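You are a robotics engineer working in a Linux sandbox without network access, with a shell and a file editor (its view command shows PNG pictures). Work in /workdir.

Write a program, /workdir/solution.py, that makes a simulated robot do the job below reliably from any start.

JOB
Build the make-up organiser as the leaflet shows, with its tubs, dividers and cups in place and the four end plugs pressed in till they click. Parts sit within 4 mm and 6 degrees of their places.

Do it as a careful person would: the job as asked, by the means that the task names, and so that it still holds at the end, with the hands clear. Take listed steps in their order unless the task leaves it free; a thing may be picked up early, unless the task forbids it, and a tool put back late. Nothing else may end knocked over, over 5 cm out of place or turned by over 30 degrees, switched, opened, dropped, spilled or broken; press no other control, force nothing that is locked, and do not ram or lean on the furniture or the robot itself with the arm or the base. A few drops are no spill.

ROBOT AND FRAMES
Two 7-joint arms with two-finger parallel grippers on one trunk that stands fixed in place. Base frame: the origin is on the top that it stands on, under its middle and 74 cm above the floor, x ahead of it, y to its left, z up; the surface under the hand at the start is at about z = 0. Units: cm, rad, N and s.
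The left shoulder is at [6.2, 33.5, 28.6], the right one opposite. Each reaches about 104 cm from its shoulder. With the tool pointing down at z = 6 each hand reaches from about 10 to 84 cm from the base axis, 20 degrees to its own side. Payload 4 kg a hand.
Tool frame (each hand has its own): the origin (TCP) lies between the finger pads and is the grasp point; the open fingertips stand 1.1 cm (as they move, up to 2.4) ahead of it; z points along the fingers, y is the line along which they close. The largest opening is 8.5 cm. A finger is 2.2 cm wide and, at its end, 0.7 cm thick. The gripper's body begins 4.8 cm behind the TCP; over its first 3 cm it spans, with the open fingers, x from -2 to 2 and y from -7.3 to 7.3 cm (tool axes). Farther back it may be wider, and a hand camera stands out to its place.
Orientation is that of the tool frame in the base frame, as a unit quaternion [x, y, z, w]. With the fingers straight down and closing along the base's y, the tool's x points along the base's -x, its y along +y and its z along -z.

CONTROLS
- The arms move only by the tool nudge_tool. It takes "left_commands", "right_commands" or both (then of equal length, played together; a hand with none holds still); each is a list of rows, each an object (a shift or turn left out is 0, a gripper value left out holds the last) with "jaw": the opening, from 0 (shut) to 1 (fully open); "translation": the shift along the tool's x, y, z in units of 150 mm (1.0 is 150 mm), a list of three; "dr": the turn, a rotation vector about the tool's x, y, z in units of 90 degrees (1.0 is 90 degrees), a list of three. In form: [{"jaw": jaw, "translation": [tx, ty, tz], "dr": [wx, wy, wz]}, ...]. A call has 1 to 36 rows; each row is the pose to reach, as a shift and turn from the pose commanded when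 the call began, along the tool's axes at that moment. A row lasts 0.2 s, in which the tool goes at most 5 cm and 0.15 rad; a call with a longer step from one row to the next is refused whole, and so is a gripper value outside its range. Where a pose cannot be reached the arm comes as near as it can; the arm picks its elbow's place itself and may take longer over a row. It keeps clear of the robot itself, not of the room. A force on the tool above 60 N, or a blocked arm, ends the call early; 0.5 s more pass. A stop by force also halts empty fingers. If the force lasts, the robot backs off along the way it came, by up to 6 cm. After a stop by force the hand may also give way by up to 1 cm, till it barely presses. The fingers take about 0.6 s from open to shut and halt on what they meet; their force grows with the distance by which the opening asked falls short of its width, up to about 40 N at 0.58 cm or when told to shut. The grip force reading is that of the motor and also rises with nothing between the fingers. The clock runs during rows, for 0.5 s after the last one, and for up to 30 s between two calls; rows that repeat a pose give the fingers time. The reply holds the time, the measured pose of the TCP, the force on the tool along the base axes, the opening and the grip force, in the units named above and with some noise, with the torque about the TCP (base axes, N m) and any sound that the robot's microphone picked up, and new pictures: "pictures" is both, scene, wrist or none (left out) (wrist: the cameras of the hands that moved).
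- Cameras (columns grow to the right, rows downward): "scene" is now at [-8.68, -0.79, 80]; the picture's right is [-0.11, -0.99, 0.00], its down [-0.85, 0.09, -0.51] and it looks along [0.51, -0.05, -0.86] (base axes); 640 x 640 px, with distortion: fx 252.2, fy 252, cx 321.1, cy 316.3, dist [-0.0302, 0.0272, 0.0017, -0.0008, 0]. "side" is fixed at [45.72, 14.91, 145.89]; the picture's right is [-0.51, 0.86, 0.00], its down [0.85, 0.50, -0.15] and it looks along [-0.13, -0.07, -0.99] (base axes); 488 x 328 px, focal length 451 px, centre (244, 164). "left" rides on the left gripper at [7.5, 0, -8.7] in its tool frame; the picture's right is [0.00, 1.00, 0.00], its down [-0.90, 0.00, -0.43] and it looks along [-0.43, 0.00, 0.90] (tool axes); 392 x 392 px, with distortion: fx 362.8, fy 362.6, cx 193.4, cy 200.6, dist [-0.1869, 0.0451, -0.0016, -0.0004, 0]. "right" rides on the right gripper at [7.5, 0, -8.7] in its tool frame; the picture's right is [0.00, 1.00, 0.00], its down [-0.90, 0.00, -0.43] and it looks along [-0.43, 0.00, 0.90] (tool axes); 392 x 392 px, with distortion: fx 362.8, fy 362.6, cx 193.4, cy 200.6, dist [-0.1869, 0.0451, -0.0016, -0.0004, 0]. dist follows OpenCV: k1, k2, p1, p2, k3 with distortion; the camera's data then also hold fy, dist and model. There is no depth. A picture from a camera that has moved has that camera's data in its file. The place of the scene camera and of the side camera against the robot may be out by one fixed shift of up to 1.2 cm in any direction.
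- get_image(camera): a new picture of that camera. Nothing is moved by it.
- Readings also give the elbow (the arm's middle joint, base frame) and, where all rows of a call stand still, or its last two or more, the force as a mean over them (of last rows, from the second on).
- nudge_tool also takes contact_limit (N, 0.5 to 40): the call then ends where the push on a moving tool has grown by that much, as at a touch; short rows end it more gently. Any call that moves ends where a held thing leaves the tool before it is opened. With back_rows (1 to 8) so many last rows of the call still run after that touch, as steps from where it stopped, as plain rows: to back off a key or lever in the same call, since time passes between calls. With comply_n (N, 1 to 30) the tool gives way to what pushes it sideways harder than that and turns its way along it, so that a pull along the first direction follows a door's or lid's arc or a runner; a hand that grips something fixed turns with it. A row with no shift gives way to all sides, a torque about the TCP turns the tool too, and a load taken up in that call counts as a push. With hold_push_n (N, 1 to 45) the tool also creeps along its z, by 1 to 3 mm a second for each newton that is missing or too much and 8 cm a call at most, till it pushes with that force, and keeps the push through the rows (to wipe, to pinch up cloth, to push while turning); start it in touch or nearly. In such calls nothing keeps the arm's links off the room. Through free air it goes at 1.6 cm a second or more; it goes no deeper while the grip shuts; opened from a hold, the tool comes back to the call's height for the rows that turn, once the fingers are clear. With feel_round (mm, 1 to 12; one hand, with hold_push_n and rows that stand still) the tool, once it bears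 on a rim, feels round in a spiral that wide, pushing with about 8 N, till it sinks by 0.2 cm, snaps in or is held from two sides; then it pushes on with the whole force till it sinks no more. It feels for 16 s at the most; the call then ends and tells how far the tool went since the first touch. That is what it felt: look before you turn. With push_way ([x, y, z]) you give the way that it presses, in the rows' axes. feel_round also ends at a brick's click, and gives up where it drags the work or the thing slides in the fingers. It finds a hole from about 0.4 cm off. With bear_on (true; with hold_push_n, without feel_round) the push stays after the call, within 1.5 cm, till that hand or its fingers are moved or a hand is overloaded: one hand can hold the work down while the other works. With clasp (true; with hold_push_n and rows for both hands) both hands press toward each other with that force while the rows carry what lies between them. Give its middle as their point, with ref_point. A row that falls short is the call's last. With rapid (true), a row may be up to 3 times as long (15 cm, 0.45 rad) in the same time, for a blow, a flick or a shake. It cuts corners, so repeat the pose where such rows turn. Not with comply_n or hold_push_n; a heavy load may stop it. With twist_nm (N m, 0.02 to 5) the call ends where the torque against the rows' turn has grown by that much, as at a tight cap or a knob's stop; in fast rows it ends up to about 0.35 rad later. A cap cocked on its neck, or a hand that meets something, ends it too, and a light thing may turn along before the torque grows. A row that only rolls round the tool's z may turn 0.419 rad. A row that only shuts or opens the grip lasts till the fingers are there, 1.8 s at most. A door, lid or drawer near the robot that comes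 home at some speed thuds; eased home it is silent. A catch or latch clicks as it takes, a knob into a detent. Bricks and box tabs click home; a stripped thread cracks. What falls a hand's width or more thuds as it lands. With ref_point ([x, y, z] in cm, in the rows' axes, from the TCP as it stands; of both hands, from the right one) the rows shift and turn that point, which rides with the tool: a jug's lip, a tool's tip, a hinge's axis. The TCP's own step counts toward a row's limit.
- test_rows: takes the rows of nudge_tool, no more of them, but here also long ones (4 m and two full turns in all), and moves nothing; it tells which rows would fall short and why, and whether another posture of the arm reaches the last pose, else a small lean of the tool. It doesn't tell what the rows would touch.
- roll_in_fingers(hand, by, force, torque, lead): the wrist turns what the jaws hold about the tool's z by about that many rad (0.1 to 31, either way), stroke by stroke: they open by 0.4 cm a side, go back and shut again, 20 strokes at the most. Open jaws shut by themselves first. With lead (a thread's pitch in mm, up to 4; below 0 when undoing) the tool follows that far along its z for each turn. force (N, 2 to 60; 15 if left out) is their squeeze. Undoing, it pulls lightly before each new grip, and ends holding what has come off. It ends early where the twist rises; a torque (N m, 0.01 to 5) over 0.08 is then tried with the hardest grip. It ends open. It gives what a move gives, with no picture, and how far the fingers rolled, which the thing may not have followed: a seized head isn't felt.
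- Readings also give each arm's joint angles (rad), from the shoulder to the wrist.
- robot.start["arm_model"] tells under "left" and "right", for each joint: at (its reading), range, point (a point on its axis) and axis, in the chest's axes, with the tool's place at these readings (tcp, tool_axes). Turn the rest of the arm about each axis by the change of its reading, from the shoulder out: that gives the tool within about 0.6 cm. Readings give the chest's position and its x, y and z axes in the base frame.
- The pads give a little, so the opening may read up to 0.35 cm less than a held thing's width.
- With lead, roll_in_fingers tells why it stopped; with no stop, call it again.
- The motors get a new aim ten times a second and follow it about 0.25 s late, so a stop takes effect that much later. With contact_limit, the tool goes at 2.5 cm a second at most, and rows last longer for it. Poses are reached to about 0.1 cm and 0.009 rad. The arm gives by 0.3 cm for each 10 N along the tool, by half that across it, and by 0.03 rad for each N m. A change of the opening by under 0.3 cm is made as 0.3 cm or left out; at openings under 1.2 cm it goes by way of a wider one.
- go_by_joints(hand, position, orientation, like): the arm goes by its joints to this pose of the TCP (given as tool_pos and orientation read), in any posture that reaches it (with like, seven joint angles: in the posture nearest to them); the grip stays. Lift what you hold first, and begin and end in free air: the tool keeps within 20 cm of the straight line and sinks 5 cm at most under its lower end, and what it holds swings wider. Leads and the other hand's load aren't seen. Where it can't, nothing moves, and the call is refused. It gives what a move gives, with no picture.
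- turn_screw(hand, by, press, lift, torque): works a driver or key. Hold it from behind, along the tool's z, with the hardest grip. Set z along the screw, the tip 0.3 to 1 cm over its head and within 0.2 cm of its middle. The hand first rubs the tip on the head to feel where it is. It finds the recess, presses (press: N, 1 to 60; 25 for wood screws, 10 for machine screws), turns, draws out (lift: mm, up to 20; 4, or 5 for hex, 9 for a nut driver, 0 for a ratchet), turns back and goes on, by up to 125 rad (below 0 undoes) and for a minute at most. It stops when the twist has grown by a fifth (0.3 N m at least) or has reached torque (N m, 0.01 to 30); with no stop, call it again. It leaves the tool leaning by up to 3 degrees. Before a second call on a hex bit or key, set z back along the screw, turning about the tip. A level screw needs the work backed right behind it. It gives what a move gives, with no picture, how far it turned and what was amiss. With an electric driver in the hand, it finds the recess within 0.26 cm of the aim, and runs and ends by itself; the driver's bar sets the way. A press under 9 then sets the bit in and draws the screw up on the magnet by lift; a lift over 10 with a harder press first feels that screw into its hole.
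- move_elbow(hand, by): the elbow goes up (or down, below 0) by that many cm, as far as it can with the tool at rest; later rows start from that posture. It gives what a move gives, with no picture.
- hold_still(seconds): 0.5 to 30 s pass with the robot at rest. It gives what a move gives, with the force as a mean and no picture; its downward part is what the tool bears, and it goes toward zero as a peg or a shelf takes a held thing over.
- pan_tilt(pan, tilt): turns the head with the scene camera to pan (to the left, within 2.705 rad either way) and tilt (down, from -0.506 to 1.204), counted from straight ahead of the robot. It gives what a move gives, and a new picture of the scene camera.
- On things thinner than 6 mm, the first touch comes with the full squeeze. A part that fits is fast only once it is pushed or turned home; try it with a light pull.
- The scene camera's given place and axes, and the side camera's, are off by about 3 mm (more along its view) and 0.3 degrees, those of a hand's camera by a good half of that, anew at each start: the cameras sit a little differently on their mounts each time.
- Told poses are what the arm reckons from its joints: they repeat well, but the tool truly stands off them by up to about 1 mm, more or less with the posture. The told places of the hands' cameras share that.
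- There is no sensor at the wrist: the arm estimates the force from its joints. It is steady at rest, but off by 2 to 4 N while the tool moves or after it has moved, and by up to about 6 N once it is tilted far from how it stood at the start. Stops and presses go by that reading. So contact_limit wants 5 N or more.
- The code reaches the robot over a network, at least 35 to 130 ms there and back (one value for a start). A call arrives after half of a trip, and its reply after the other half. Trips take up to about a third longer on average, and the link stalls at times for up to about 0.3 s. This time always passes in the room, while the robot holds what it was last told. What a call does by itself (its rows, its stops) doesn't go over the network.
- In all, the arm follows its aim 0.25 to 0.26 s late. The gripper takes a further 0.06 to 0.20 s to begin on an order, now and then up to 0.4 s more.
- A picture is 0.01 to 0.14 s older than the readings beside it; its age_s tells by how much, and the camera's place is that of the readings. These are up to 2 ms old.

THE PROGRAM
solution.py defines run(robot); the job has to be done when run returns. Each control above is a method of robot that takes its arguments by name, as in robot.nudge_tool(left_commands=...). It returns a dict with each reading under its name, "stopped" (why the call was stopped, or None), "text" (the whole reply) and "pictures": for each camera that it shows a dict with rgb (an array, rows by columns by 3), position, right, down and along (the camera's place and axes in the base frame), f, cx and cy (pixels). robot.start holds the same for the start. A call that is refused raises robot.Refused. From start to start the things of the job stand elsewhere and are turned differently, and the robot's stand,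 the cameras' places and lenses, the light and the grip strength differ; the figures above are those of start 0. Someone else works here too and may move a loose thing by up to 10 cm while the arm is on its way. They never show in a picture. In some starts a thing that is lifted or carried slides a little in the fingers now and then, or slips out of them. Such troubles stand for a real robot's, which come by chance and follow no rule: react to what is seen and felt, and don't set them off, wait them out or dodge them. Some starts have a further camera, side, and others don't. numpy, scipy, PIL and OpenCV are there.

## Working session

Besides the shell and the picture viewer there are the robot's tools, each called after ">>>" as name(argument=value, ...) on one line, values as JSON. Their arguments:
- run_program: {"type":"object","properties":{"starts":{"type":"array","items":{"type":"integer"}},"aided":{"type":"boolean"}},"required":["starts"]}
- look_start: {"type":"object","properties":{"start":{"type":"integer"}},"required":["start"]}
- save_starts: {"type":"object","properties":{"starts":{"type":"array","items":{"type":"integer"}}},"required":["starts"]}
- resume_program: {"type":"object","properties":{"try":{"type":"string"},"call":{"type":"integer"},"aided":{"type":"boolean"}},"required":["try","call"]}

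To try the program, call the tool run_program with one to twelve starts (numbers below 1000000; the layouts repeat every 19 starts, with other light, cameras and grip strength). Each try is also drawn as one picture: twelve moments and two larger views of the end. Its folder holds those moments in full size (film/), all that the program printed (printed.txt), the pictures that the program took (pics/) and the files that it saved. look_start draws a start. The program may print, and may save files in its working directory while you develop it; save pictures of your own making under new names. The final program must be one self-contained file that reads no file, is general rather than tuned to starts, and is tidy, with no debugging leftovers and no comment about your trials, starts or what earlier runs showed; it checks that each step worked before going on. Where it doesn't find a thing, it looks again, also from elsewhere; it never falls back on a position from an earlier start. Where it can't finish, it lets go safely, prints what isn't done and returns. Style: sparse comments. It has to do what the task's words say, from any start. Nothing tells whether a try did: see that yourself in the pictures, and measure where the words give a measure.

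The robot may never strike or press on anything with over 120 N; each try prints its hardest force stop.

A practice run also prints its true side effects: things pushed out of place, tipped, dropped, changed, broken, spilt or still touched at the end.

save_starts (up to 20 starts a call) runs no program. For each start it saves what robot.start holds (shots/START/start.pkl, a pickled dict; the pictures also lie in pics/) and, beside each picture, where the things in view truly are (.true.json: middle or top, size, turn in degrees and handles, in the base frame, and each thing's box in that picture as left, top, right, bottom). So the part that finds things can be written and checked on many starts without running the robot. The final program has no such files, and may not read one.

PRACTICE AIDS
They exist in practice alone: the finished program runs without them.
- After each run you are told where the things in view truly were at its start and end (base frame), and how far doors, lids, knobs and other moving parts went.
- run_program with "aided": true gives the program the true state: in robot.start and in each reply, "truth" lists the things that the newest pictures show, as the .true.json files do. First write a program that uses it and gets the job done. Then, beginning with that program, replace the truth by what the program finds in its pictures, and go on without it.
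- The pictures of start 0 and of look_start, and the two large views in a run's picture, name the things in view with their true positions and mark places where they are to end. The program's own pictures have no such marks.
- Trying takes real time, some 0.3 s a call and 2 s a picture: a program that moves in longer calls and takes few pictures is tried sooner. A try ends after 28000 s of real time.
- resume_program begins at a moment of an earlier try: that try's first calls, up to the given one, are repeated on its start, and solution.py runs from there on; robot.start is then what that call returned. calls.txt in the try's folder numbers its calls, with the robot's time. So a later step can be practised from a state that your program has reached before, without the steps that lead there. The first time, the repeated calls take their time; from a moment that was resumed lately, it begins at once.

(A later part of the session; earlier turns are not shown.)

```bash
cd /workdir && cat src/d_scene.py
```

```text
# ---------------------------------------------------------------- what stands where

STOCK = {"ringed shelf": 1, "base": 1, "grooved shelf": 1, "tub": 2, "cup": 2, "divider": 2, "post": 8, "plug": 4}
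FLOORS = {"base": 0.8, "grooved shelf": 1.8, "ringed shelf": 1.8}
LEAFLET_HALF_WIDTH, LEAFLET_HEIGHT, LEAFLET_SLOPE = 22, 28, 2.4
STAND_HEIGHT, ON_POSTS = 2.1, 7.8


class Part:
    def __init__(self, kind, T, score=1.0):
        self.kind, self.shape, self.pose, self.score = kind, SHAPES[kind], T, score
        self.clicked = False

    @property
    def middle(self):
        return apply(self.pose, self.shape.middle)

    @property
    def corners(self):
        return apply(self.pose, self.shape.corners)

    def encloses(self, point):
        return (abs(apply(inverse(self.pose), point) - self.shape.middle) < np.ptp(self.shape.corners, axis=0) / 2 + 0.5).all()


class Scene:
    def __init__(self):
        self.plan = Plan((-4, -84), (84, 84))
        self.loose, self.built, self.racks = [], [], []
        self.leaflet = pose((45, 0, 0))
        self.left, self.right, self.far = 62, -58, 64
        self.ground, self.trays, self.bare = (np.zeros(self.plan.x.shape, np.float32) for _ in range(3))

    @property
    def parts(self):
        return self.built + self.loose

    @property
    def top(self):
        """The base or the last shelf that was put on."""
        return [part for part in self.built if part.kind in FLOORS][-1]

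    def cover(self, but=None):
        return [(part.shape, part.pose) for part in self.parts if part is not but]

    def missing(self, kind):
        return STOCK[kind] - sum(part.kind == kind for part in self.parts)

    def behind_leaflet(self):
        """Per cell, how far it lies behind the leaflet's foot; below 0 where the leaflet isn't."""
        local = apply(inverse(self.leaflet), np.dstack([self.plan.x, self.plan.y, 0 * self.plan.x]))
        return np.where(abs(local[..., 1]) < LEAFLET_HALF_WIDTH, local[..., 0], -1)

    def learn_room(self, views):
        wood = self.plan.paint(views, "wood", TRAY_FLOOR)
        self.leaflet = find_leaflet(wood, self.plan)
        for side in SIGNS:
            corners = [(a * TRAY_HALF[0], b * TRAY_HALF[1], 0) for a, b in product(SIGNS, SIGNS)]
            self.trays += self.plan.stamp(apply(find_tray(wood, self.plan, side), corners))
        self.ground = np.where(cv2.erode(self.trays, disc(0.6)), TRAY_FLOOR, TRAY_RIM * self.trays)
        self.bare = (cv2.blur(wood, (5, 5)) > 0.6) & (self.trays == 0) & (self.behind_leaflet() < 0)

    def grounded(self, kind, T):
        """The pose lowered or raised on to the tray or the table under it."""
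        on_tray = sample(self.trays, self.plan.cells(apply(T, SHAPES[kind].middle)))
        return raised(T, TRAY_FLOOR * (0.5 if "shelf" in kind else on_tray) - foot(kind, T))

    def examine(self, kind, guess, views, shift=0.9, askew=False, but=None):
        return Part(kind, *settle(kind, guess, facing(views, SHAPES[kind], guess), self.cover(but), shift, askew))

    def leaning(self, part, views, gain, but=None):
        """The part as it is seen to lean on something, if that fits better by the gain."""
        askew = self.examine(part.kind, part.pose, views, 0.4, True, but)
        return askew if askew.score > part.score + gain else part

    def candidates(self, kind, rest, views, platform, count):
        """Fits of a part that rests in that way on the platform, or else on the table or a tray."""
        if platform:
            plan = Plan(platform.middle[:2] - 16, platform.middle[:2] + 16)
            floor = platform.pose[2, 3] + FLOORS[platform.kind] + ON_POSTS * (kind in FLOORS)
            allowed = cv2.dilate(plan.stamp(platform.corners), disc(2))
        else:
            plan, floor, allowed = self.plan, TRAY_FLOOR / 2, self.behind_leaflet() < 0
        for guesses in sightings(kind, rest, views, plan, floor, allowed, self.cover(), count):
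            fits = [self.examine(kind, T if platform else self.grounded(kind, T), views) for T in guesses]
            part = max(fits, key=lambda part: part.score)
            if platform and part.score > FOUND:
                yield self.leaning(part, views, 0.02)
            elif not any(base.encloses(part.middle * (1, 1, 0)) for base in self.built[:1]):
                yield part

    def is_new(self, part):
        return self.missing(part.kind) and not any(other.encloses(part.middle) for other in self.parts
                                                   if other.shape.paint == part.shape.paint)

    def discover(self, views, platform=None, close_to=None):
        """Adds the missing parts that the views clearly show; returns the doubtful sightings.

        Views that were taken close to a sighting settle what it is."""
        doubtful = []
        for tipped, paint in product((True,) if close_to else (False, True), ("black", "pink", "gold")):
            kinds = [kind for kind in STOCK if SHAPES[kind].paint == paint and self.missing(kind)]
            count = sum(map(self.missing, kinds)) + 2
            found = [part for kind in kinds for rest in RESTS[kind][:None if tipped else 1]
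                     for part in self.candidates(kind, rest, views, platform, count)
                     if not close_to or np.linalg.norm(part.middle - close_to.middle) < 5]
            found = [self.leaning(part, views, 0.08) if tipped and FOUND < part.score < CLEAR and self.is_new(part) else part
                     for part in found]
            for part in sorted(found, key=lambda part: -part.score):
                enough = LIKELY if close_to else SURE if tipped and part.kind != "plug" else CLEAR
                if part.score > enough and self.is_new(part):
                    part.pose = settled(part.kind, part.pose)
                    (self.built if part.kind == "base" else self.loose).append(part)
                elif tipped and part.score > FOUND:
                    doubtful.append(part)
        return sorted(filter(self.is_new, doubtful), key=lambda part: -part.score)

    def recheck(self, views):
        """Forgets the loose parts that are no longer seen where they were."""
        for part in list(self.loose):
            seen = self.examine(part.kind, part.pose, views, 0.4, but=part)
            if seen.score < min(0.45, 0.7 * part.score):
                self.forget(part)
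            elif distance(seen.pose, part.pose) > 0.3:
                part.pose = seen.pose

    def measure_stack(self, views, support, shift, guess=None, cover=()):
        """Fits the part that is built on, with its posts, and takes the fit over if it is good; returns its score."""
        guess = support.pose if guess is None else guess
        shape, cover = Shape(), list(cover)
        for part in self.built:
            place = inverse(support.pose) @ part.pose
            if part is support or (part.kind == "post" and place[2, 3] > 0):
                shape.include(part.shape, place[:3, 3])
            else:
                cover.append((part.shape, guess @ place))
        guess = raised(guess, -self.built[0].pose[2, 3])
        T, score = fit(shape, guess, views, (shift, shift, 0.02, 0.001, 0.001, shift / 15), (0, 1, 5), cover=cover)
        if score > SURE:
            change = pose(T[:3, 3], (0, 0, heading_of(T))) @ inverse(support.pose)
            for part in self.built:
                part.pose = change @ part.pose
        return score

    def find_stack(self, views):
        """Brings the organiser's pose up to date, wherever it is seen."""
        top = self.top
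        found = sightings(top.kind, RESTS[top.kind][0], views, self.plan, top.pose[2, 3], self.behind_leaflet() < 0, (), 3)
        for guess, in chain([[top.pose]], found):
            guess = guess @ spin(np.pi * (guess[:3, 0] @ top.pose[:3, 0] < 0))
            if self.measure_stack(facing(views, top.shape, guess), top, 0.9, guess) > SURE:
                return

    def forget(self, part):
        """Notes that a loose part has gone from its place; its stand stays behind."""
        self.loose.remove(part)
        for shape, T in holder(part.kind, part.pose):
            self.ground = np.maximum(self.ground, self.plan.stamp(apply(T, shape.corners)) * STAND_HEIGHT)
            self.racks += [T] * (part.kind == "divider")

    def take(self, part):
        self.forget(part)
        if part.kind not in (*HOLDERS, "plug") and foot(part.kind, part.pose) < TRAY_RIM:
            self.bare |= self.plan.stamp(part.corners) > 0

    def free_spots(self, radius, count=4):
        """Places on the table or a tray with nothing within the radius, the roomiest first."""
        plan = self.plan
        level = cv2.morphologyEx(self.ground, cv2.MORPH_GRADIENT, disc(CELL)) == 0
        busy = np.max([plan.stamp(part.corners) for part in self.parts], 0)
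        room = CELL * cv2.distanceTransform((self.bare & level & (busy == 0)).astype(np.uint8), cv2.DIST_L2, 5)
        merit = np.minimum(CELL * cv2.distanceTransform(1 - busy, cv2.DIST_L2, 5), 12) + np.minimum(room, radius + 3)
        merit = (room > radius) * (merit + 30 - 0.2 * np.hypot(plan.x - 34, 0.6 * plan.y)) * (plan.x > 15) * (abs(plan.y) < 55)
        for _ in range(count):
            cell = np.unravel_index(merit.argmax(), merit.shape)
            if merit[cell] > 0:
                yield pose((plan.x[cell], plan.y[cell], self.ground[cell]))
            merit[np.hypot(plan.x - plan.x[cell], plan.y - plan.y[cell]) < 10] = 0

    def terrain(self, other_arm, but=None):
        """What an arm has to keep clear of while the other one is at home."""
        plan = self.plan
        height = np.maximum(self.ground, np.minimum(LEAFLET_SLOPE * self.behind_leaflet(), LEAFLET_HEIGHT))
        solids = self.cover(but) + [stand for part in self.loose for stand in holder(part.kind, part.pose)]
        for shape, T in solids:
            for hull in shape.hulls:
                hull = apply(T, hull)
                height = np.maximum(height, plan.stamp(hull) * np.float32(hull[:, 2].max()))
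        for side in SIGNS:
            height[np.hypot(plan.x - SHOULDER[0], plan.y - side * SHOULDER[1]) < 5.5] = 36
        other = np.vstack([apply(other_arm.home, other_arm.points()), SHOULDER * (1, other_arm.side, 1)])
        height[plan.stamp(other) > 0] = TALL
        height[(plan.x < 2) | (plan.x > self.far) | (plan.y < self.right) | (plan.y > self.left)] = TALL
        return Terrain(plan, height)

    def set_bounds(self):
        """Walls may stand close by, so the arms keep near the area in which things were seen."""
        corners = np.vstack([part.corners for part in self.parts])
        self.left, self.right = max(60, corners[:, 1].max() + 10), min(-55, corners[:, 1].min() - 10)
        self.far = max(self.leaflet[0, 3] + 17, corners[:, 0].max() + 5)
```

```bash
cd /workdir && sed -n 1,330p src/e_task.py
```

```text
# ---------------------------------------------------------------- the leaflet, and how parts are held

def pair(x, z):
    return [(x, 0, z), (-x, 0, z)]


def corners_at(z):
    return [(x, y, z) for x, y in SOCKETS]


# kind, what it goes on, its places there, how deep it enters
STEPS = [("tub", "base", pair(4.09, 0.8), 0.5),
         ("post", "base", corners_at(0.8), 1.8),
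         ("grooved shelf", "base", [(0, 0, 7.9)], 1.4),
         ("divider", "grooved shelf", pair(3.4, 1.8), 1.6),
         ("post", "grooved shelf", corners_at(1.8), 1.6),
         ("ringed shelf", "grooved shelf", [(0, 0, 8.9)], 1.4),
         ("plug", "ringed shelf", corners_at(2.2), 1.2),
         ("cup", "ringed shelf", pair(4.2, 1.8), 0.8)]

ALL_ROUND, ALONG_X, ALONG_Y = range(0, 360, 15), (0, 180), (90, 270)
RIM = (0.3, 1.45, [((0, s * 6.35, 3.4), ALONG_X) for s in SIGNS])
# width between the fingers, how far they reach below the top, and the points on the top with the tool's headings
HOLDS = {"post": (1.6, 2.8, [((0, 0, 8.5), ALL_ROUND)]),
         "plug": (2.5, 1.15, [((0, 0, 2.5), ALL_ROUND)]),
         "cup": (5.0, 2.6, [((0, 0, 6), ALL_ROUND)]),
         "tub": (0.25, 2.2, [((0, s * 4.37, 4), ALONG_X) for s in SIGNS] + [((s * 3.47, 0, 4), ALONG_Y) for s in SIGNS]),
         "divider": (0.36, 2.0, [((0, y, 4.2), ALONG_Y) for y in (0, 2, -2, 3.5, -3.5)]),
         "grooved shelf": RIM, "ringed shelf": RIM}
TILTS, STEEP_TILTS = (np.array(tilts) * DEG for tilts in ((0, 15, -15, 25, -25, 35, -35), (45, -45, 60, -60, 75, -75, 90, -90)))
FINGER_HALF, PLAY, DIVIDER_HEIGHT = 1.1, 1.3, 4.2
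BACK_OFF = pose((0, 0, -13))


def flip(kind):
    """Turns a part over about its middle."""
    return pose(SHAPES[kind].middle) @ DOWN @ pose(-SHAPES[kind].middle)


def grasps(kind):
    """Groups of tool poses in the part's frame, each with a handicap; the steep ones are for parts that lie."""
    width, depth, sites = HOLDS[kind]

    def group(tilt, depth):
        sin, cos = abs(np.sin(tilt)), np.cos(tilt)
        if abs(tilt) < 40 * DEG:
            across, down = (depth / 2 - 0.9 * sin) * sin / cos, depth - 0.9 * sin
        else:
            across, down = min(width / 2 - 0.2, 1.3) - FINGER_HALF * cos, depth - FINGER_HALF * sin
        tool = pointing((np.sign(tilt) * across, 0, -down), 0, tilt) @ pose((0, 0, -fingertip(width)))
        return np.array([pose(top) @ spin(heading * DEG) @ tool for top, headings in sites for heading in headings])

    off_centre = np.array([0.15 * np.hypot(*top[:2]) for top, headings in sites for _ in headings])
    for tilt in np.r_[TILTS, STEEP_TILTS] if kind in ROUND else TILTS:
        by_corner = 40 * DEG < abs(tilt) < 50 * DEG
        yield off_centre + 0.5 * (tilt < 0) + by_corner * (3 if kind == "plug" else 0.5), group(tilt, depth)
        if kind in ROUND:
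            yield 1 + by_corner, flip(kind) @ group(tilt, 2.3 if kind == "plug" else depth)


def edgewise(end):
    """The tool pose that takes a lying divider edge to edge, near one end."""
    tips = pointing((0, 4.3 * end, -0.16), -end * np.pi / 2)
    return pose(SHAPES["divider"].middle) @ lean(-np.pi / 2) @ tips @ pose((0, 0, -fingertip(DIVIDER_HEIGHT)))


def facewise(end):
    """The tool pose that takes it over by its faces."""
    return pointing((0, -1.2 * end, 2.2), end * np.pi / 2) @ pose((0, 0, -fingertip(HOLDS["divider"][0])))


def corner_first(seat):
    """Poses by which a tub dips one corner into its frame, is drawn into that corner and is set down."""
    out = np.array([-np.sign(seat.place[0, 3]), 1, 0])
    corner = out * (3.6, 4.5, 0)
    tipped = pose(turn=(-5 * DEG * out[1], 6 * DEG * out[0], 0))
    stages = ((-0.3, 1.0, tipped), (-0.3, 0.17, tipped), (0.24, 0.17, tipped), (0.2, 0.12, pose()), (0.2, -0.4, pose()))
    return [seat.pose @ pose(corner + along * out + (0, 0, up)) @ turn @ pose(-corner) for along, up, turn in stages]


def turns(kind):
    """The turns after which a part looks the same."""
    spins = [spin(angle * DEG) for angle in (ALL_ROUND if kind in ROUND else ALONG_X)]
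    return np.array(spins + [T @ flip(kind) for T in spins if kind == "post"])


def strain(tools, arm, terrain, points):
    """Per tool pose, how awkward it is for the joints and how tight for the hand; inf where it won't do."""
    cost = np.where((abs(tools[:, 2, 1]) < 0.35) & (tools[:, 2, 2] < 0.05), 1.5 * np.arccos(-0.9999 * tools[:, 2, 2]) ** 2, np.inf)
    fine = np.isfinite(cost)
    if fine.any():
        room = np.minimum(joint_room(tools[fine], arm.side), joint_room(pose((0, 0, 8)) @ tools[fine], arm.side))
        cost[fine] += np.where(room > 0, 2 * ramp(room, 0.4, 0) ** 2, np.inf)
    fine = np.isfinite(cost)
    if fine.any():
        lift = terrain.lift(tools[fine], points)
        cost[fine] += np.where((lift[0] > 0) | (lift[-1] > TALL / 2), np.inf, np.array([3, 1, 0.3]) @ ramp(lift[1:], 0, 2))
    return cost


class Seat:
    """A place for a part, on a support or (with none) anywhere on the table."""

    def __init__(self, kind, place, support=None, depth=0):
        self.kind, self.place, self.support, self.depth = kind, place, support, depth

    @property
    def pose(self):
        return self.support.pose @ self.place if self.support else self.place

    def holds(self, part):
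        """Whether a measured part sits here; a plug may still have to be pressed in."""
        shift = apply(inverse(self.pose), part.middle) - part.shape.middle
        upright = abs(part.pose[2, 2]) if part.kind == "post" else part.pose[2, 2]
        proud = 0.85 if part.kind == "plug" else 0.2
        return part.score > LIKELY and np.hypot(*shift[:2]) < 0.35 and -0.3 < shift[2] < proud and upright > np.cos(5 * DEG)


# ---------------------------------------------------------------- the work

# where the cameras look from: x, y (on the arm's side), the tool's heading (toward that side) and tilt
SURVEY = [(x, y, -90, -25) for x, y in ((30, 41), (48, 42), (46, 23), (42, 5), (28, 5), (30, 23))]
WIDER_SURVEY = [(34, 48, 180, 0), (38, 28, 180, 0), (36, 8, 180, 0), (46, 4, 180, -10), (38, 14, -90, 0),
                (50, 30, -135, -25), (48, 44, 135, -10), (36, 42, 110, 0)]
MOST_TROUBLES, MOST_IN_A_ROW = 20, 6


class Builder:
    def __init__(self, robot):
        self.robot = robot
        self.arms = [Arm(robot, "left", 1), Arm(robot, "right", -1)]
        self.scene = Scene()
        self.troubles = self.in_a_row = 0
        self.dice = np.random.default_rng(0)

    def other(self, arm):
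        return self.arms[arm is self.arms[0]]

    def terrain(self, arm, but=None):
        return self.scene.terrain(self.other(arm), but)

    def reach(self, arm, target, gap=None, look=False):
        path = route(arm.aim, target, arm.side, self.terrain(arm), arm.points(max(arm.gap, gap or 0)), bool(arm.load))
        if path is None:
            raise Trouble(f"the {arm.name} arm finds no free way")
        return arm.go(path, gap, look)

    def park(self, arm):
        if distance(arm.aim, arm.home) > 1:
            self.reach(arm, arm.home)
        if arm.swivel > 0.3:
            arm.unwind(arm.home)

    def free_up(self, arm):
        """Gets the other arm out of the way, and this one's elbow back up if it has wandered."""
        self.park(self.other(arm))
        if arm.swivel > 0.7 and not arm.load:
            self.park(arm)

    def travel(self, arm, target, gap=None, look=False):
        self.park(self.other(arm))
        return self.reach(arm, target, gap, look)

    def wake(self, arms):
        """Brings arms home from any posture."""
        for arm in arms:
            arm.move(raised(arm.aim, 37 - arm.aim[2, 3]))
        for arm in arms:
            arm.unwind(pointing((42, 33 * arm.side, 37), np.pi))
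            arm.move(arm.home)

    # ------------------------------------------------------------ looking

    def glance(self, arm, target):
        """A list with the view from that pose, or none if it is out of reach."""
        self.free_up(arm)
        path = route(arm.aim, target, arm.side, self.terrain(arm), arm.points(OPEN), False)
        return [arm.go(path, OPEN, True)] if path and joint_room([target], arm.side)[0] > 0 else []

    def sweep(self, stations):
        return [view for arm in self.arms for x, y, heading, tilt in stations
                for view in self.glance(arm, pointing((x, y * arm.side, 35), arm.side * heading * DEG, tilt * DEG))]

    def viewpoint(self, arm, tool, part, terrain=None):
        """A pose turned much like the tool from which the camera sees the whole part."""
        size = np.ptp(part.shape.corners, axis=0).max()
        tilt = np.clip(-np.arcsin(tool[2, 0]), -35 * DEG, 35 * DEG)
        tool = pointing((0, 0, 0), heading_of(tool), tilt)
        aside = np.clip(-tilt, (10 + 0.5 * size) * DEG, 26 * DEG)
        ray = tool[:3, :3] @ (-np.sin(aside), 0, np.cos(aside))
        start = pose(part.middle - apply(tool, MOUNT[:3, 3])) @ tool
        tools = np.array([pose(-reach * ray) @ start for reach in np.arange(14 + 0.7 * size, 45, 1.5)])
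        clear = (terrain or self.terrain(arm)).lift(tools, arm.points(OPEN))[-1] < 0
        good = clear & (joint_room(tools, arm.side) > 0) & (tools[:, 2, 3] > 12.5)
        return tools[good.argmax()] if good.any() else None

    def look_at(self, arm, tool, part):
        self.free_up(arm)
        target = self.viewpoint(arm, tool, part)
        return self.travel(arm, raised(tool, 12) if target is None else target, OPEN, True)

    def look_round(self, part, count):
        """Near views of a part from different sides, those first that the organiser doesn't block."""
        arm = self.arms[int(part.middle[1] < 0)]
        terrain, views = self.terrain(arm), []
        tools = [self.viewpoint(arm, pointing((0, 0, 0), heading * DEG), part, terrain) for heading in range(0, 360, 30)]
        tools = [T for T in tools if T is not None]

        def merit(T):
            eye = apply(T, MOUNT[:3, 3])
            blocked = any(other.shape.hides(apply(inverse(other.pose), [part.middle]), apply(inverse(other.pose), eye), 0)[0]
                          for other in self.scene.built if other is not part)
            return min([np.linalg.norm(eye - view.eye) for view in views] + [12]) - 0.2 * distance(T, part.pose) - 20 * blocked

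        while tools and len(views) < count:
            views += self.glance(arm, tools.pop(np.argmax([merit(T) for T in tools])))
        return views

    def search(self, views):
        """Finds the missing parts, with more and more pictures while any is missing."""
        scene = self.scene

        def scan(views, platform=None):
            visited = []
            for part in scene.discover(views, platform) if views else []:
                fresh = all(np.linalg.norm(part.middle - at) > 3 for at in visited)
                if fresh and scene.is_new(part) and len(visited) < 2 + sum(map(scene.missing, STOCK)):
                    visited.append(part.middle)
                    close = self.look_round(part, 3)
                    if close:
                        scene.discover(close, platform, part)
            return not any(map(scene.missing, STOCK))

        if scan(views):
            return
        if scene.built:
            near = self.look_round(scene.top, 4)
            self.adopt_seated(near)
            shelves = [part for part in scene.loose if part.kind in FLOORS]
            if scan(near, scene.top) or scan(near) or any(scan(views, shelf) for shelf in shelves):
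                return
        scan(self.sweep(WIDER_SURVEY))

    def adopt_seated(self, views):
        """Counts as built a missing part that is seen in its seat."""
        for seat in self.open_seats():
            part = self.measure_seated(seat, views)
            if self.scene.missing(seat.kind) and part.score > SURE and seat.holds(part):
                self.scene.built.append(Part(seat.kind, seat.pose))

    def survey(self):
        scene, views = self.scene, self.sweep(SURVEY)
        if not scene.built:
            for arm in self.arms:
                arm.camera.calibrate([view for view in views if view.camera is arm.camera])
            scene.learn_room(views)
        else:
            self.adopt_seated(views)
            scene.find_stack(views)
        scene.recheck(views)
        self.search(views)
        if not scene.built:
            raise Trouble("the base is not to be seen")
        scene.set_bounds()

    def locate(self, part, views, shift):
        seen = self.scene.examine(part.kind, part.pose, views, shift, but=part)
        if seen.score < CLEAR:
            seen = self.scene.leaning(seen, views, 0.15, part)
        self.note("locate", (seen.pose - part.pose)[:3, 3], seen.pose[:3, 3], round(seen.score, 2))
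        if seen.score < 0.38 or painted(part.shape, seen.pose, views[-1:], self.scene.cover(part)) < 0.35:
            self.scene.forget(part)
            raise Trouble(f"the {part.kind} isn't where it was")
        part.pose = seen.pose

    def check_grip(self, arm, view):
        """Measures how the part sits in the fingers, in which it may have slid down."""
        frame = view.tool @ pose((0, 0, fingertip(arm.gap) - 0.8))
        fits = []
        for slid in (0, 0.35, 0.7, 1.05, 1.4):
            spread = (0.15, 0.15, 0.15 if slid else 0.06, 0.015, 0.015, 0.015)
            T, score = fit(arm.load.shape, raised(view.tool @ arm.grip, -slid), [view], spread, (0, 1), frame)
            fits.append((score - 0.04 * (slid > 0) - 0.02 * slid, T))
        score, T = max(fits, key=lambda found: found[0])
        self.note("grip", np.array([found[0] for found in fits]), (T - view.tool @ arm.grip)[:3, 3])
        if score > 0.35:
            arm.grip = inverse(view.tool) @ T

    def check_stack(self, view, support, shift):
        if self.scene.measure_stack([view], support, shift) < 0.35:
            raise Trouble("the organiser isn't where it was")

    def measure_seated(self, seat, views):
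        shape, views = SHAPES[seat.kind], facing(views, SHAPES[seat.kind], seat.pose)
        cover = [(part.shape, part.pose) for part in self.scene.built if not seat.holds(part)]
        T, score = fit(shape, seat.pose, views, (0.2, 0.2, 0.9, 0.02, 0.02, 0.02), (0, 1, 2), cover=cover)
        return Part(seat.kind, T, score * min(1, painted(shape, T, views, cover) / 0.5))

    # ------------------------------------------------------------ planning

    def best_put(self, arm, grasp, seat, terrain, points):
        """The cost of seating a part that is so held, and the part's turn there."""
        costs = strain(seat.pose @ turns(seat.kind) @ grasp, arm, terrain, points)
        return costs.min(), turns(seat.kind)[costs.argmin()]

    def easiest_seat(self, arm, seats):
        """The seat, by preference an upright one, and the turn with which the held part is best put down."""
        terrain, points = self.terrain(arm), hand_points(arm.gap + PLAY)
        puts = [self.best_put(arm, inverse(arm.grip), seat, terrain, points) for seat in seats]
        best = np.argmin([cost + 3 * (seat.pose[2, 2] < 0.9) for (cost, _), seat in zip(puts, seats)])
        return seats[best], puts[best][1]

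    def best_picks(self, arm, parts, points):
        """For each way of holding such a part, the cost of the easiest pick, the part and the grasp."""
        picks = {}
        for part in parts:
            terrain = self.terrain(arm, part)
            crossing = 4 * ramp(-arm.side * part.middle[1], 0, 25)
            # posts that stand in the way of a divider go first
            later = 0.15 * min([distance(part.pose, other.pose) for other in self.scene.loose if other.kind == "divider"] + [12])
            for n, (handicap, group) in enumerate(grasps(part.kind)):
                costs = strain(part.pose @ group, arm, terrain, points) + handicap + crossing + later
                for i, cost in enumerate(costs + self.in_a_row * self.dice.random(len(costs))):
                    way = n, 0 if part.kind in ROUND else i
                    if cost < picks.get(way, [np.inf])[0]:
                        picks[way] = cost, part, group[i]
        return picks.values()
```

```bash
cd /workdir && sed -n 330,600p src/e_task.py
```

```text
    def jobs(self, parts, seats):
        """The ways to bring one of the parts to one of the seats, easiest first: arm, part, grasp, seat, turn."""
        options, points = [], hand_points(HOLDS[parts[0].kind][0] + PLAY)
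        for arm in self.arms:
            terrain = self.terrain(arm, parts[0] if len(parts) == 1 else None)
            for (cost, part, grasp), seat in product(self.best_picks(arm, parts, points), seats):
                put, turn = self.best_put(arm, grasp, seat, terrain, points)
                options.append((cost + put + 0.3 * (distance(arm.aim, arm.home) < 1), arm, part, grasp, seat, turn))
        return [job for cost, *job in sorted(options, key=lambda option: option[0]) if cost < np.inf]

    def best_meeting(self, giver):
        """Where both hands reach a divider that leans toward the taker, and the end that the giver holds there."""
        choices = [(pose((x, y, z), (0, 0, (swing - 90 * giver.side) * DEG)) @ lean(np.pi / 4), end)
                   for x, y, z, swing, end in product((26, 34, 42), (-14, 0, 14), (8, 14, 20, 26), (-30, 0, 30), SIGNS)]
        cost = np.array([0.1 * T[2, 3] for T, _ in choices])
        for arm, hold in ((giver, edgewise), (self.other(giver), facewise)):
            tools = np.array([T @ hold(end) for T, end in choices])
            room = np.minimum(joint_room(tools, arm.side), joint_room(tools @ BACK_OFF, arm.side))
            cost += 5 * ramp(room, 0.5, 0) ** 2 + 100 * (self.terrain(arm).lift(tools, hand_points(OPEN))[-1] > 0)
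        return choices[cost.argmin()]

    def spare_seats(self, kind, rest):
        T = resting(kind, rest)
        radius = np.linalg.norm(apply(T, SHAPES[kind].corners)[:, :2], axis=1).max()
        headings = [0] if kind in ROUND and rest == UPRIGHT else range(0, 360, 45)
        return [Seat(kind, spot @ spin(heading * DEG) @ T) for spot in self.scene.free_spots(radius + 0.5) for heading in headings]

    def open_seats(self):
        """The empty seats of the first step that isn't done."""
        for kind, on, places, depth in STEPS:
            support = next(part for part in self.scene.built if part.kind == on)
            seats = [Seat(kind, pose(place), support, depth) for place in places]
            seats = [seat for seat in seats if not any(part.kind == kind and seat.holds(part) for part in self.scene.built)]
            if seats:
                return seats
        return []

    # ------------------------------------------------------------ handling

    def pick(self, arm, part, grasp, width):
        views = [self.look_at(arm, part.pose @ grasp, part)]
        self.locate(part, views, 0.9)
        over = part.corners[:, 2].max() + 1.2 - apply(part.pose @ grasp, hand_points(width + PLAY))[:, 2].min()
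        views.append(self.travel(arm, raised(part.pose @ grasp, over), width + PLAY, True))
        self.locate(part, views, 0.4)
        if not arm.feel(part.pose @ grasp, 0.45, 8) and distance(arm.at, part.pose @ grasp) > 0.3:
            raise Trouble(f"the fingers met something at the {part.kind}")
        arm.jaws(0)
        if abs(arm.gap - width + 0.05) > 0.25:
            arm.jaws(width + PLAY)
            raise Trouble(f"the fingers missed the {part.kind}")
        self.scene.take(part)
        arm.load, arm.grip, arm.origin = part, inverse(arm.at) @ part.pose, part.pose
        arm.move(raised(arm.aim, 2.2), step=0.8)

    def align(self, arm, seat, turn):
        """Brings the part just over its seat, by what the camera sees of both; returns the tool's pose when seated."""
        for _ in range(3):
            hover = raised(seat.pose @ turn @ inverse(arm.grip), seat.depth + 1.2)
            far = distance(arm.aim, hover) > 3
            view = self.travel(arm, hover, look=True) if far else arm.move(hover, look=True, step=0.6)
            self.check_grip(arm, view)
            if seat.support and "shelf" not in seat.kind:
                held = [(arm.load.shape, view.tool @ arm.grip)]
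                self.scene.measure_stack([view], seat.support, 0.25 if seat.kind == "tub" else 0.6, cover=held)
            target = seat.pose @ turn @ inverse(arm.grip)
            if np.hypot(*(target - hover)[:2, 3]) < 0.35:
                break
        return target

    def lower(self, arm, target, depth):
        entry = raised(target, min(depth + 0.4, arm.aim[2, 3] - target[2, 3]))
        arm.follow(between(arm.aim, entry, 0.25) + between(entry, raised(target, -0.5), 0.2), contact_limit=10 if depth else 5)

    def tuck(self, arm, seat, turn):
        tools = [arm.aim] + [T @ turn @ inverse(arm.grip) for T in corner_first(seat)]
        arm.follow([T for A, B in zip(tools, tools[1:]) for T in between(A, B, 0.22, 0.04)], contact_limit=10)

    def insert(self, arm, seat, turn):
        """Lowers the held part till it sits; where it stays on an edge, looks anew and then feels round."""
        for attempt in range(4):
            target = self.align(arm, seat, turn)
            if seat.kind == "tub":
                self.tuck(arm, seat, turn)
            else:
                self.lower(arm, target, seat.depth)
            for feel in ({}, {"feel_round": 3})[:1 + (attempt > 0 and seat.kind != "tub")]:
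                arm.push(14 if feel else 10, **feel)
                self.note("pushed", (arm.at - target)[:3, 3])
                if arm.at[2, 3] - target[2, 3] < max(0.25, seat.depth - 0.55):
                    return
        raise Trouble(f"the {seat.kind} doesn't go into its place")

    def let_go(self, arm):
        part, arm.load = arm.load, None
        arm.jaws(arm.gap + PLAY)
        over = part.corners[:, 2].max() + 0.8 - apply(arm.aim, arm.points())[:, 2].min()
        arm.move(raised(arm.aim, np.clip(over, 1, 6)), step=1.2)

    def lay_down(self, arm, seat, turn):
        self.lower(arm, self.align(arm, seat, turn), 1.6 * len(holder(seat.kind, seat.pose)) * (seat.kind == "divider"))
        arm.load.pose = settled(seat.kind, seat.pose)
        self.scene.loose.append(arm.load)
        self.let_go(arm)

    def inspect(self, arm, seat, part):
        """Checks that a part is seen to sit in its seat, in doubt from several sides."""
        views = [self.look_at(arm, arm.aim, part)]
        for more in (0, 3):
            views += self.look_round(part, more)
            self.scene.measure_stack(views, part if part.kind in FLOORS else seat.support, 0.6)
            seen = self.measure_seated(seat, views)
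            self.note("seated", apply(inverse(seat.pose), seen.middle) - part.shape.middle, round(seen.score, 2))
            if seat.holds(seen):
                return
        self.scene.built.remove(part)
        raise Trouble(f"the {part.kind} doesn't sit in its place")

    def press(self, plug):
        """Presses a plug with the shut fingers, ever harder, till it clicks or is flush."""
        top = apply(plug.pose, (0, 0, 2.5))
        tools = np.array([pointing(top, heading * DEG, tilt) @ pose((-0.9 * np.sign(tilt), 0, -fingertip(0)))
                          for tilt in TILTS for heading in ALL_ROUND])
        costs = np.array([strain(pose((0, 0, 0.5)) @ tools, arm, self.terrain(arm, plug), hand_points(0))
                          + [4 * T[2, 0] ** 2 + 0.1 * np.linalg.norm(turn_of(inverse(arm.aim) @ T)) for T in tools]
                          + 2 * (distance(arm.aim, plug.pose) > 20) for arm in self.arms])
        which, best = np.unravel_index(costs.argmin(), costs.shape)
        arm, tool = self.arms[which], tools[best]
        self.travel(arm, raised(tool, 2.2), 0)
        arm.clicked = False
        arm.feel(raised(tool, -0.5), 0.25, 6)
        for force in (22, 34, 45):
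            if not arm.clicked:
                arm.push(force)
        if not arm.clicked:
            arm.follow(between(arm.aim, raised(arm.aim, -0.25), 0.05))
        self.note("pressed", (arm.at - tool)[:3, 3], arm.clicked)
        plug.clicked = arm.clicked or abs(arm.at[2, 3] - tool[2, 3]) < 0.2
        arm.move(raised(tool, 2.5), step=1)
        if not plug.clicked:
            self.scene.built.remove(plug)
            raise Trouble("the plug doesn't click")

    def seat_part(self, arm, seat, turn):
        part, arm.clicked = arm.load, False
        self.insert(arm, seat, turn)
        part.pose, part.clicked = seat.pose, arm.clicked
        self.scene.built.append(part)
        self.let_go(arm)
        self.inspect(arm, seat, part)

    def fit_part(self, arm, part, grasp, seat, turn):
        if part.kind == "tub" or part.kind in FLOORS or not -0.6 < (seat.pose @ turn @ grasp)[2, 0] < 0.1:
            self.check_stack(self.look_at(arm, seat.pose @ turn @ grasp, seat.support), seat.support, 0.8)
        self.pick(arm, part, grasp, HOLDS[part.kind][0])
        self.seat_part(arm, seat, turn)

    def pick_flat(self, parts):
        """Takes up a lying divider by its edges; returns the arm."""
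        points, picks = hand_points(DIVIDER_HEIGHT + PLAY), list(product(self.arms, parts, SIGNS))
        costs = [strain(np.array([part.pose @ edgewise(end)]), arm, self.terrain(arm, part), points)[0]
                 + 4 * ramp(-arm.side * part.middle[1], 0, 25) + self.in_a_row * self.dice.random() for arm, part, end in picks]
        if min(costs) == np.inf:
            raise Trouble("no divider can be taken up")
        arm, part, end = picks[np.argmin(costs)]
        self.pick(arm, part, edgewise(end), DIVIDER_HEIGHT)
        return arm

    def hand_over(self, giver):
        """Passes a divider from a hold by its edges to the other hand's hold by its faces; returns that arm."""
        taker, width = self.other(giver), HOLDS["divider"][0]
        place, end = self.best_meeting(giver)
        self.travel(giver, place @ edgewise(end))
        self.reach(taker, place @ facewise(end) @ BACK_OFF, width + 2)
        taker.move(place @ facewise(end) @ pose((0, 0, -3)), step=1.5)
        taker.feel(place @ facewise(end), 0.45, 8)
        taker.jaws(0)
        if abs(taker.gap - width) < 0.2:
            taker.load, taker.grip, taker.origin, giver.load = giver.load, inverse(facewise(end)), giver.origin, None
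        idle = giver if taker.load else taker
        idle.jaws(idle.gap + 2)
        idle.move(idle.aim @ BACK_OFF, step=1.5)
        self.park(idle)
        if not taker.load:
            raise Trouble("the divider wasn't passed over")
        return taker

    def rearrange(self, parts, seats):
        """Lays a part that can't go straight to its seat so that it can."""
        kind = parts[0].kind
        for rest in (UPRIGHT, ON_SIDE)[:1 + (kind in ROUND)]:
            for arm, part, grasp, spot, turn in self.jobs(parts, self.spare_seats(kind, rest))[:8]:
                if self.jobs([Part(kind, spot.pose)], seats):
                    self.pick(arm, part, grasp, HOLDS[kind][0])
                    return self.lay_down(arm, spot, turn)
        raise Trouble(f"no {kind} can be brought to its place")

    def advance(self, seats):
        """Fills one of the seats, or brings a part nearer to that."""
        kind = seats[0].kind
        parts = [part for part in self.scene.loose if part.kind == kind]
        if not parts:
            raise Trouble(f"no {kind} is to be found")
        jobs = self.jobs(parts, seats)
        if jobs:
            self.fit_part(*jobs[0])
        elif kind == "divider":
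            arm = self.hand_over(self.pick_flat(parts))
            self.seat_part(arm, *self.easiest_seat(arm, seats))
        else:
            return self.rearrange(parts, seats)
        self.in_a_row = 0

    def put_away(self, arm):
        """Sets down what the hand holds: where it came from, in an empty rack or on a free spot."""
        kind, scene = arm.load.kind, self.scene
        seats = [Seat(kind, arm.origin)]
        if kind == "divider":
            seats += [Seat(kind, T) for T in scene.racks if all(distance(T, part.pose) > 1 for part in scene.loose)]
        if kind in ROUND:
            seats = self.spare_seats(kind, UPRIGHT) + self.spare_seats(kind, ON_SIDE) or seats
        self.lay_down(arm, *self.easiest_seat(arm, seats))

    def recover(self):
        """Empties the hands and takes them home."""
        for arm in sorted(self.arms, key=lambda arm: -distance(arm.aim, arm.home)):
            try:
                if arm.load:
                    self.put_away(arm)
                self.park(arm)
            except Trouble:
                self.wake([arm])
                if arm.load:
                    raise

    def attempt(self, *steps):
        """Runs the steps; tells whether that went without trouble."""
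        try:
            for step in steps:
                step()
            return True
        except (Trouble, self.robot.Refused) as trouble:
            print(f"Trouble: {trouble}.")
            self.troubles, self.in_a_row = self.troubles + 1, self.in_a_row + 1
            return False

    def work(self):
        """Goes through the leaflet's remaining steps."""
        while True:
            for plug in [part for part in self.scene.built if part.kind == "plug" and not part.clicked]:
                self.press(plug)
            seats = self.open_seats()
            if not seats:
                return
            self.advance(seats)

    def build(self):
        self.attempt(lambda: self.wake(self.arms))
        while self.troubles < MOST_TROUBLES and self.in_a_row < MOST_IN_A_ROW:
            if self.attempt(self.recover, self.survey, self.work):
                break
        any(self.attempt(self.recover) for _ in range(3))


def run(robot):
    builder = Builder(robot)
    builder.build()
    done = [part.kind for part in builder.scene.built if part.kind != "plug" or part.clicked]
    todo = [f"{count - done.count(kind)} x {kind}" for kind, count in STOCK.items() if done.count(kind) < count]
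    print("Not done: " + ", ".join(todo) if todo else "The organiser is built.")
```

```bash
cd /workdir && cat mk.py src/devtail.py devtail.py 2>/dev/null; cat ed.py st.py lg.sh ev.sh a_.py; ls; ls runs
```

```text
"""mk.py [final] | [RUN CALL [experiment.py]]"""
import sys,glob,base64
src=''.join(open(f).read() for f in sorted(glob.glob('/workdir/src/*.py')))
if sys.argv[1:]!=['final']:
    res=None
    if sys.argv[1:]: res=(int(sys.argv[2]),base64.b64encode(open('/workdir/runs/%s/state%03d.bin'%(sys.argv[1],int(sys.argv[2])),'rb').read()).decode())
    src+=open('/workdir/devtail.py').read()+'\nRESUME = %r\n'%(res,)
    if sys.argv[3:]: src+=open(sys.argv[3]).read()
compile(src,'solution.py','exec')
open('/workdir/solution.py','w').write(src)


# ================================================================ dev only
import pickle, time, base64, zlib, traceback, sys, io
np.set_printoptions(precision=2, suppress=True, linewidth=200)
class Dev:
    calls = 0; views = 0; log = open('log.txt', 'w'); t0 = time.time(); robot = None
def say(*a):
    _print(*a, file=Dev.log, flush=True)
class Spy:
    def __init__(s, robot): s._r = robot; s.start = robot.start; s.Refused = robot.Refused
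    def __getattr__(s, name):
        def f(**kw):
            Dev.calls += 1
            try: r = getattr(s._r, name)(**kw)
            except s._r.Refused as e:
                say('  #%d %s REFUSED %s' % (Dev.calls, name, e)); raise
            if name == 'get_image': return r
            h = kw.get('hand') or ('left' if 'left_commands' in kw else 'right')
            opts = {k: v for k, v in kw.items() if not k.endswith('commands') and k not in ('push_way', 'pictures', 'hand', 'position', 'orientation', 'like')}
            extra = {k: v for k, v in r.items() if not k.startswith('stopped in') and not k.startswith(('left', 'right', 'chest', 'head')) and k not in ('t', 'text', 'pictures', 'truth', 'hardest press of base, trunk or arm so far', 'stops so far') and v}
            say('  #%d %.0f/%.0fs %s %s n%d %s at %s F %s gap %.2f q3 %.1f %s' % (Dev.calls, r['t'], time.time() - Dev.t0, name[:5], h[0], len(kw.get(h + '_commands', [])), opts or '', np.array(r[h + '_tool_pos']), np.array(r[h + '_ft_force']).round(0), r[h + '_finger_gap'], r[h + '_joint angles'][2], extra or ''))
            Dev.last = r
            return r
        return f
_view_init = View.__init__
def _vi(self, reply, hand, camera, *a):
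    _view_init(self, reply, hand, camera, *a); self.n = Dev.calls
    p = dict(reply['pictures'][hand])
    pickle.dump((p, {k: v for k, v in reply.items() if k != 'pictures'}, hand, camera.mount, camera.cast), open('x%03d.pkl' % Dev.calls, 'wb'))
View.__init__ = _vi
_fit = fit
Dev.fits = []
def fit(shape, guess, views, spread, search=(), frame=None, cover=()):
    T, s = _fit(shape, guess, views, spread, search, frame, cover)
    who = sys._getframe(1).f_code.co_name
    if who not in ('settle', 'seat_by_fingers') and (who != 'check_grip' or spread[2] < .1):
        F = pose(apply(guess, shape.middle)) if frame is None else frame
        D = inverse(F) @ T @ inverse(guess) @ F
        say('    fit%d %s v%s d %s r %s s %.2f at %s' % (len(Dev.fits), who, [v.n for v in views], D[:3, 3], (turn_of(D) / DEG).round(1), s, T[:3, 3]))
        Dev.fits.append(([v.n for v in views], dict(shape.__dict__), guess, T, [(dict(c.__dict__), U) for c, U in cover or []]))
    return T, s
def _note(self, *a):
    say('   ', *a)
Builder.note = _note
class Pick(pickle.Pickler):
    def persistent_id(s, o):
        if isinstance(o, Spy): return 'robot'
        if isinstance(o, type) and o.__name__ in globals() and globals()[o.__name__] is o and o.__name__ != 'Rotation': return 'class ' + o.__name__
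        if isinstance(o, Shape):
            for k in SHAPES:
                if SHAPES[k] is o: return 'shape ' + k
        if isinstance(o, dict) and 'pictures' in o: return 'reply'
class Unpick(pickle.Unpickler):
    def persistent_load(s, i):
        return Dev.robot if i == 'robot' else Dev.robot.start if i == 'reply' else globals()[i[6:]] if i.startswith('class') else SHAPES[i[6:]]
def save_state(b):
    f = io.BytesIO(); Pick(f).dump(b); open('state%03d.bin' % Dev.calls, 'wb').write(zlib.compress(f.getvalue()))
_advance = Builder.advance
def _ad(self, seats):
    save_state(self); say('== %s after call %d' % (seats[0].kind, Dev.calls)); return _advance(self, seats)
Builder.advance = _ad
_recover = Builder.recover
def _re(self):
    save_state(self); say('== recover after call %d' % Dev.calls); return _recover(self)
Builder.recover = _re
def tl(T): return round(np.sign(-T[2, 0]) * np.arccos(-T[2, 2] * .99999) / DEG)
def ps(p): return '%s%d%s%s' % (p.kind[:3], 100 * p.score, p.middle.round(1), '' if p.pose[2, 2] > .999 else '/%.0f' % (np.arccos(max(-1, p.pose[2, 2])) / DEG))
_pick = Builder.pick
def _pi(self, arm, part, G, w):
    say('   job', arm.name, ps(part), 'tilt', tl(part.pose @ G), 'in part', tl(G)); return _pick(self, arm, part, G, w)
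Builder.pick = _pi
_discover = Scene.discover
def _di(self, views, platform=None):
    old = list(self.parts); r = _discover(self, views, platform); new = [p for p in self.parts if p not in old]
    say('   found v%s-%s on %s:' % (views[0].n if views else '', views[-1].n if views else '', platform and platform.kind), ' '.join(map(ps, new)) if len(new) < 9 else len(new), 'DOUBT', ' '.join(map(ps, r[:4])), 'MISSING', [k for k in STOCK if self.missing(k)]); return r
Scene.discover = _di
_call = Arm.call
Dev.errs = []
def _ca(self, path, gap=None, **o):
    a = self.aim; r = _call(self, path, gap, **o)
    Dev.errs.append((Dev.calls, self.name, a, path[-1], self.at, r, list(o), self.reply[self.name + '_joint angles'])); return r
Arm.call = _ca
_print = print
def print(*a, **k):
    if k: return _print(*a, **k)
    say('!!', *a); _print('#%d' % Dev.calls, *a)
def resume(b):
    b.troubles = b.in_a_row = 0
    if not b.scene.built or globals().get('RESURVEY') or not b.attempt(b.work):
        while b.in_a_row < 3 and not b.attempt(b.recover, b.survey, b.work): pass
    b.attempt(b.recover); print('built', len(b.scene.built))
_run = run
def run(robot):
    Dev.robot = Spy(robot); Dev.t0 = time.time()
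    try:
        if RESUME:
            Dev.calls = RESUME[0]
            b = Unpick(io.BytesIO(zlib.decompress(base64.b64decode(RESUME[1])))).load()
            for a in b.arms: a.read(Dev.robot.start); a.home = Arm(Dev.robot, a.name, a.side).home
            b.scene.__dict__.setdefault('racks', [])
            for p in b.scene.parts: p.__dict__.setdefault('clicked', p in b.scene.built)
            (globals().get('experiment') or resume)(b)
        else:
            _run(Dev.robot)
    except Exception:
        say(traceback.format_exc()); _print(traceback.format_exc()[-200:])
    pickle.dump(Dev.fits, open('fits.pkl', 'wb')); pickle.dump(Dev.errs, open('errs.pkl', 'wb'))
    print('calls', Dev.calls, 'real %.0f s' % (time.time() - Dev.t0))
def sub(path, old, new):
    s=open(path).read(); assert s.count(old)==1,(path,old,s.count(old)); open(path,'w').write(s.replace(old,new))
def between(path, a, b, new):
    s=open(path).read(); i=s.index(a); j=s.index(b,i) if b else len(s); open(path,'w').write(s[:i]+new+s[j:])
A,B,C,D,E=('/workdir/src/'+f for f in('a_geom.py','b_vision.py','c_motion.py','d_scene.py','e_task.py'))
"""offline access to saved states"""
from dev import *
import io,zlib
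from vf import lv,fits,mk
class FakeRobot:
    Refused=KeyError
    start=pickle.load(open('/workdir/shots/0/start.pkl','rb'))
class Unpick(pickle.Unpickler):
    def persistent_load(s,i): return FakeRobot if i=='robot' else FakeRobot.start if i=='reply' else globals()[i[6:]] if i.startswith('class') else SHAPES[i[6:]]
def state(run,n):
    b=Unpick(io.BytesIO(zlib.decompress(open(f'runs/{run}/state{n:03d}.bin','rb').read()))).load()
    for a in b.arms: a.home=Arm(FakeRobot,a.name,a.side).home; a.swivel=0
    b.scene.__dict__.setdefault('racks',[])
    return b
def tl(T): return round(np.sign(-T[2, 0]) * np.arccos(-T[2, 2] * .99999) / DEG)
def vs(run,a,b): return [lv(run,n) for n in range(a,b+1) if os.path.exists(f'runs/{run}/x{n:03d}.pkl')]
def ps(p): return '%s%d%s%s' % (p.kind[:3], 100 * p.score, p.middle.round(1), '' if p.pose[2, 2] > .999 else '/%.0f' % (np.arccos(max(-1, p.pose[2, 2])) / DEG))
def crops(views,shape,T,half=45,z=4):
    out=[]
    for v in views:
        c=v.project(apply(T,shape.middle)); M=np.array([[z,0,z*(half-c[0])],[0,z,z*(half-c[1])]],float)
        im=cv2.warpAffine(v.rgb,M,(2*half*z,)*2,flags=cv2.INTER_CUBIC).clip(0,255).astype(np.uint8)
        for q in outline(shape,T,v,(),np.eye(4))[0]: cv2.circle(im,tuple(np.round(M@[*q,1]).astype(int)),1,(0,0,255),-1)
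        out.append(im)
    return np.hstack(out)
#!/bin/bash
# lg.sh RUN from to  (by call numbers)
awk -v a=$2 -v b=$3 '/^  #/{n=substr($1,2)+0} n>=a&&n<=b' /workdir/runs/$1/log.txt | sed -E 's/\{"(left|right) joints allow[^}]*\}//; s/, "(left|right) joints allow[^]]*\]//; s/the force on the tool changed by as much as was asked[^"]*/touch/; s/stopped in row/row/; s/ nudge//; s/,? ?.hardest press of base[^}]*//; s/\{\}//; s/.contact_limit.: /lim/; s/.stopped.: //; s/ \((left|right) hand\)//; s/\b0\./\./g; s/ +/ /g; s/\[ /[/g' | cut -c1-${4:-200}
#!/bin/bash
# events only
./lg.sh $1 ${2:-0} ${3:-9999} ${4:-190} | grep -E '^(!!|==| job| found| locate|.*stopped|.*left the)|seated \[|pushed|REFUSED'
from st import *
b=state('014_start3',310); b.in_a_row=0
p=[q for q in b.scene.loose if q.kind=='plug']; print([ps(q) for q in b.scene.loose])
seats=b.open_seats(); pts=hand_points(2.5+PLAY)
for arm in b.arms:
    print(arm.name,[(round(c,1),tl(p[0].pose@g),tl(g)) for c,_,g in b.best_picks(arm,p,pts)])
print([s[:3,3] for s in b.scene.free_spots(2.2)])
for rest in (UPRIGHT,ON_SIDE):
    J=b.jobs(p,b.spare_seats('plug',rest)); print(rest,len(J))
    for arm,part,g,spot,turn in J[:8]: print(arm.name,tl(part.pose@g),tl(spot.pose@turn@g),spot.pose[:3,3],len(b.jobs([Part('plug',spot.pose)],seats)))
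a_.py
dev.py
devtail.py
ds.py
ed.py
ev.sh
ex1.py
ex2.py
exlib.py
g1.pkl
g1.py
g2.py
g3.py
g4.py
lg.sh
lib.py
mk.py
mont.py
ortho.py
pics
rs.py
runs
shots
sl.py
solution.py
src
src_v1
src_v2
st.py
start0
t1.py
t2.py
t3.py
t5.py
t6.py
v
vf.py
002_start1
003_start0
004_start0
005_start0
006_start1
006_start2
006_start3
006_start4
006_start5
006_start6
006_start7
006_start8
006_start9
007_start10
007_start11
007_start12
007_start13
007_start14
007_start15
007_start16
007_start17
007_start18
008_start0
009_start0
010_start0
011_start0
011_start1
011_start2
012_start1
013_start1
014_start0
014_start10
014_start2
014_start3
014_start4
014_start5
014_start6
014_start7
014_start8
014_start9
```

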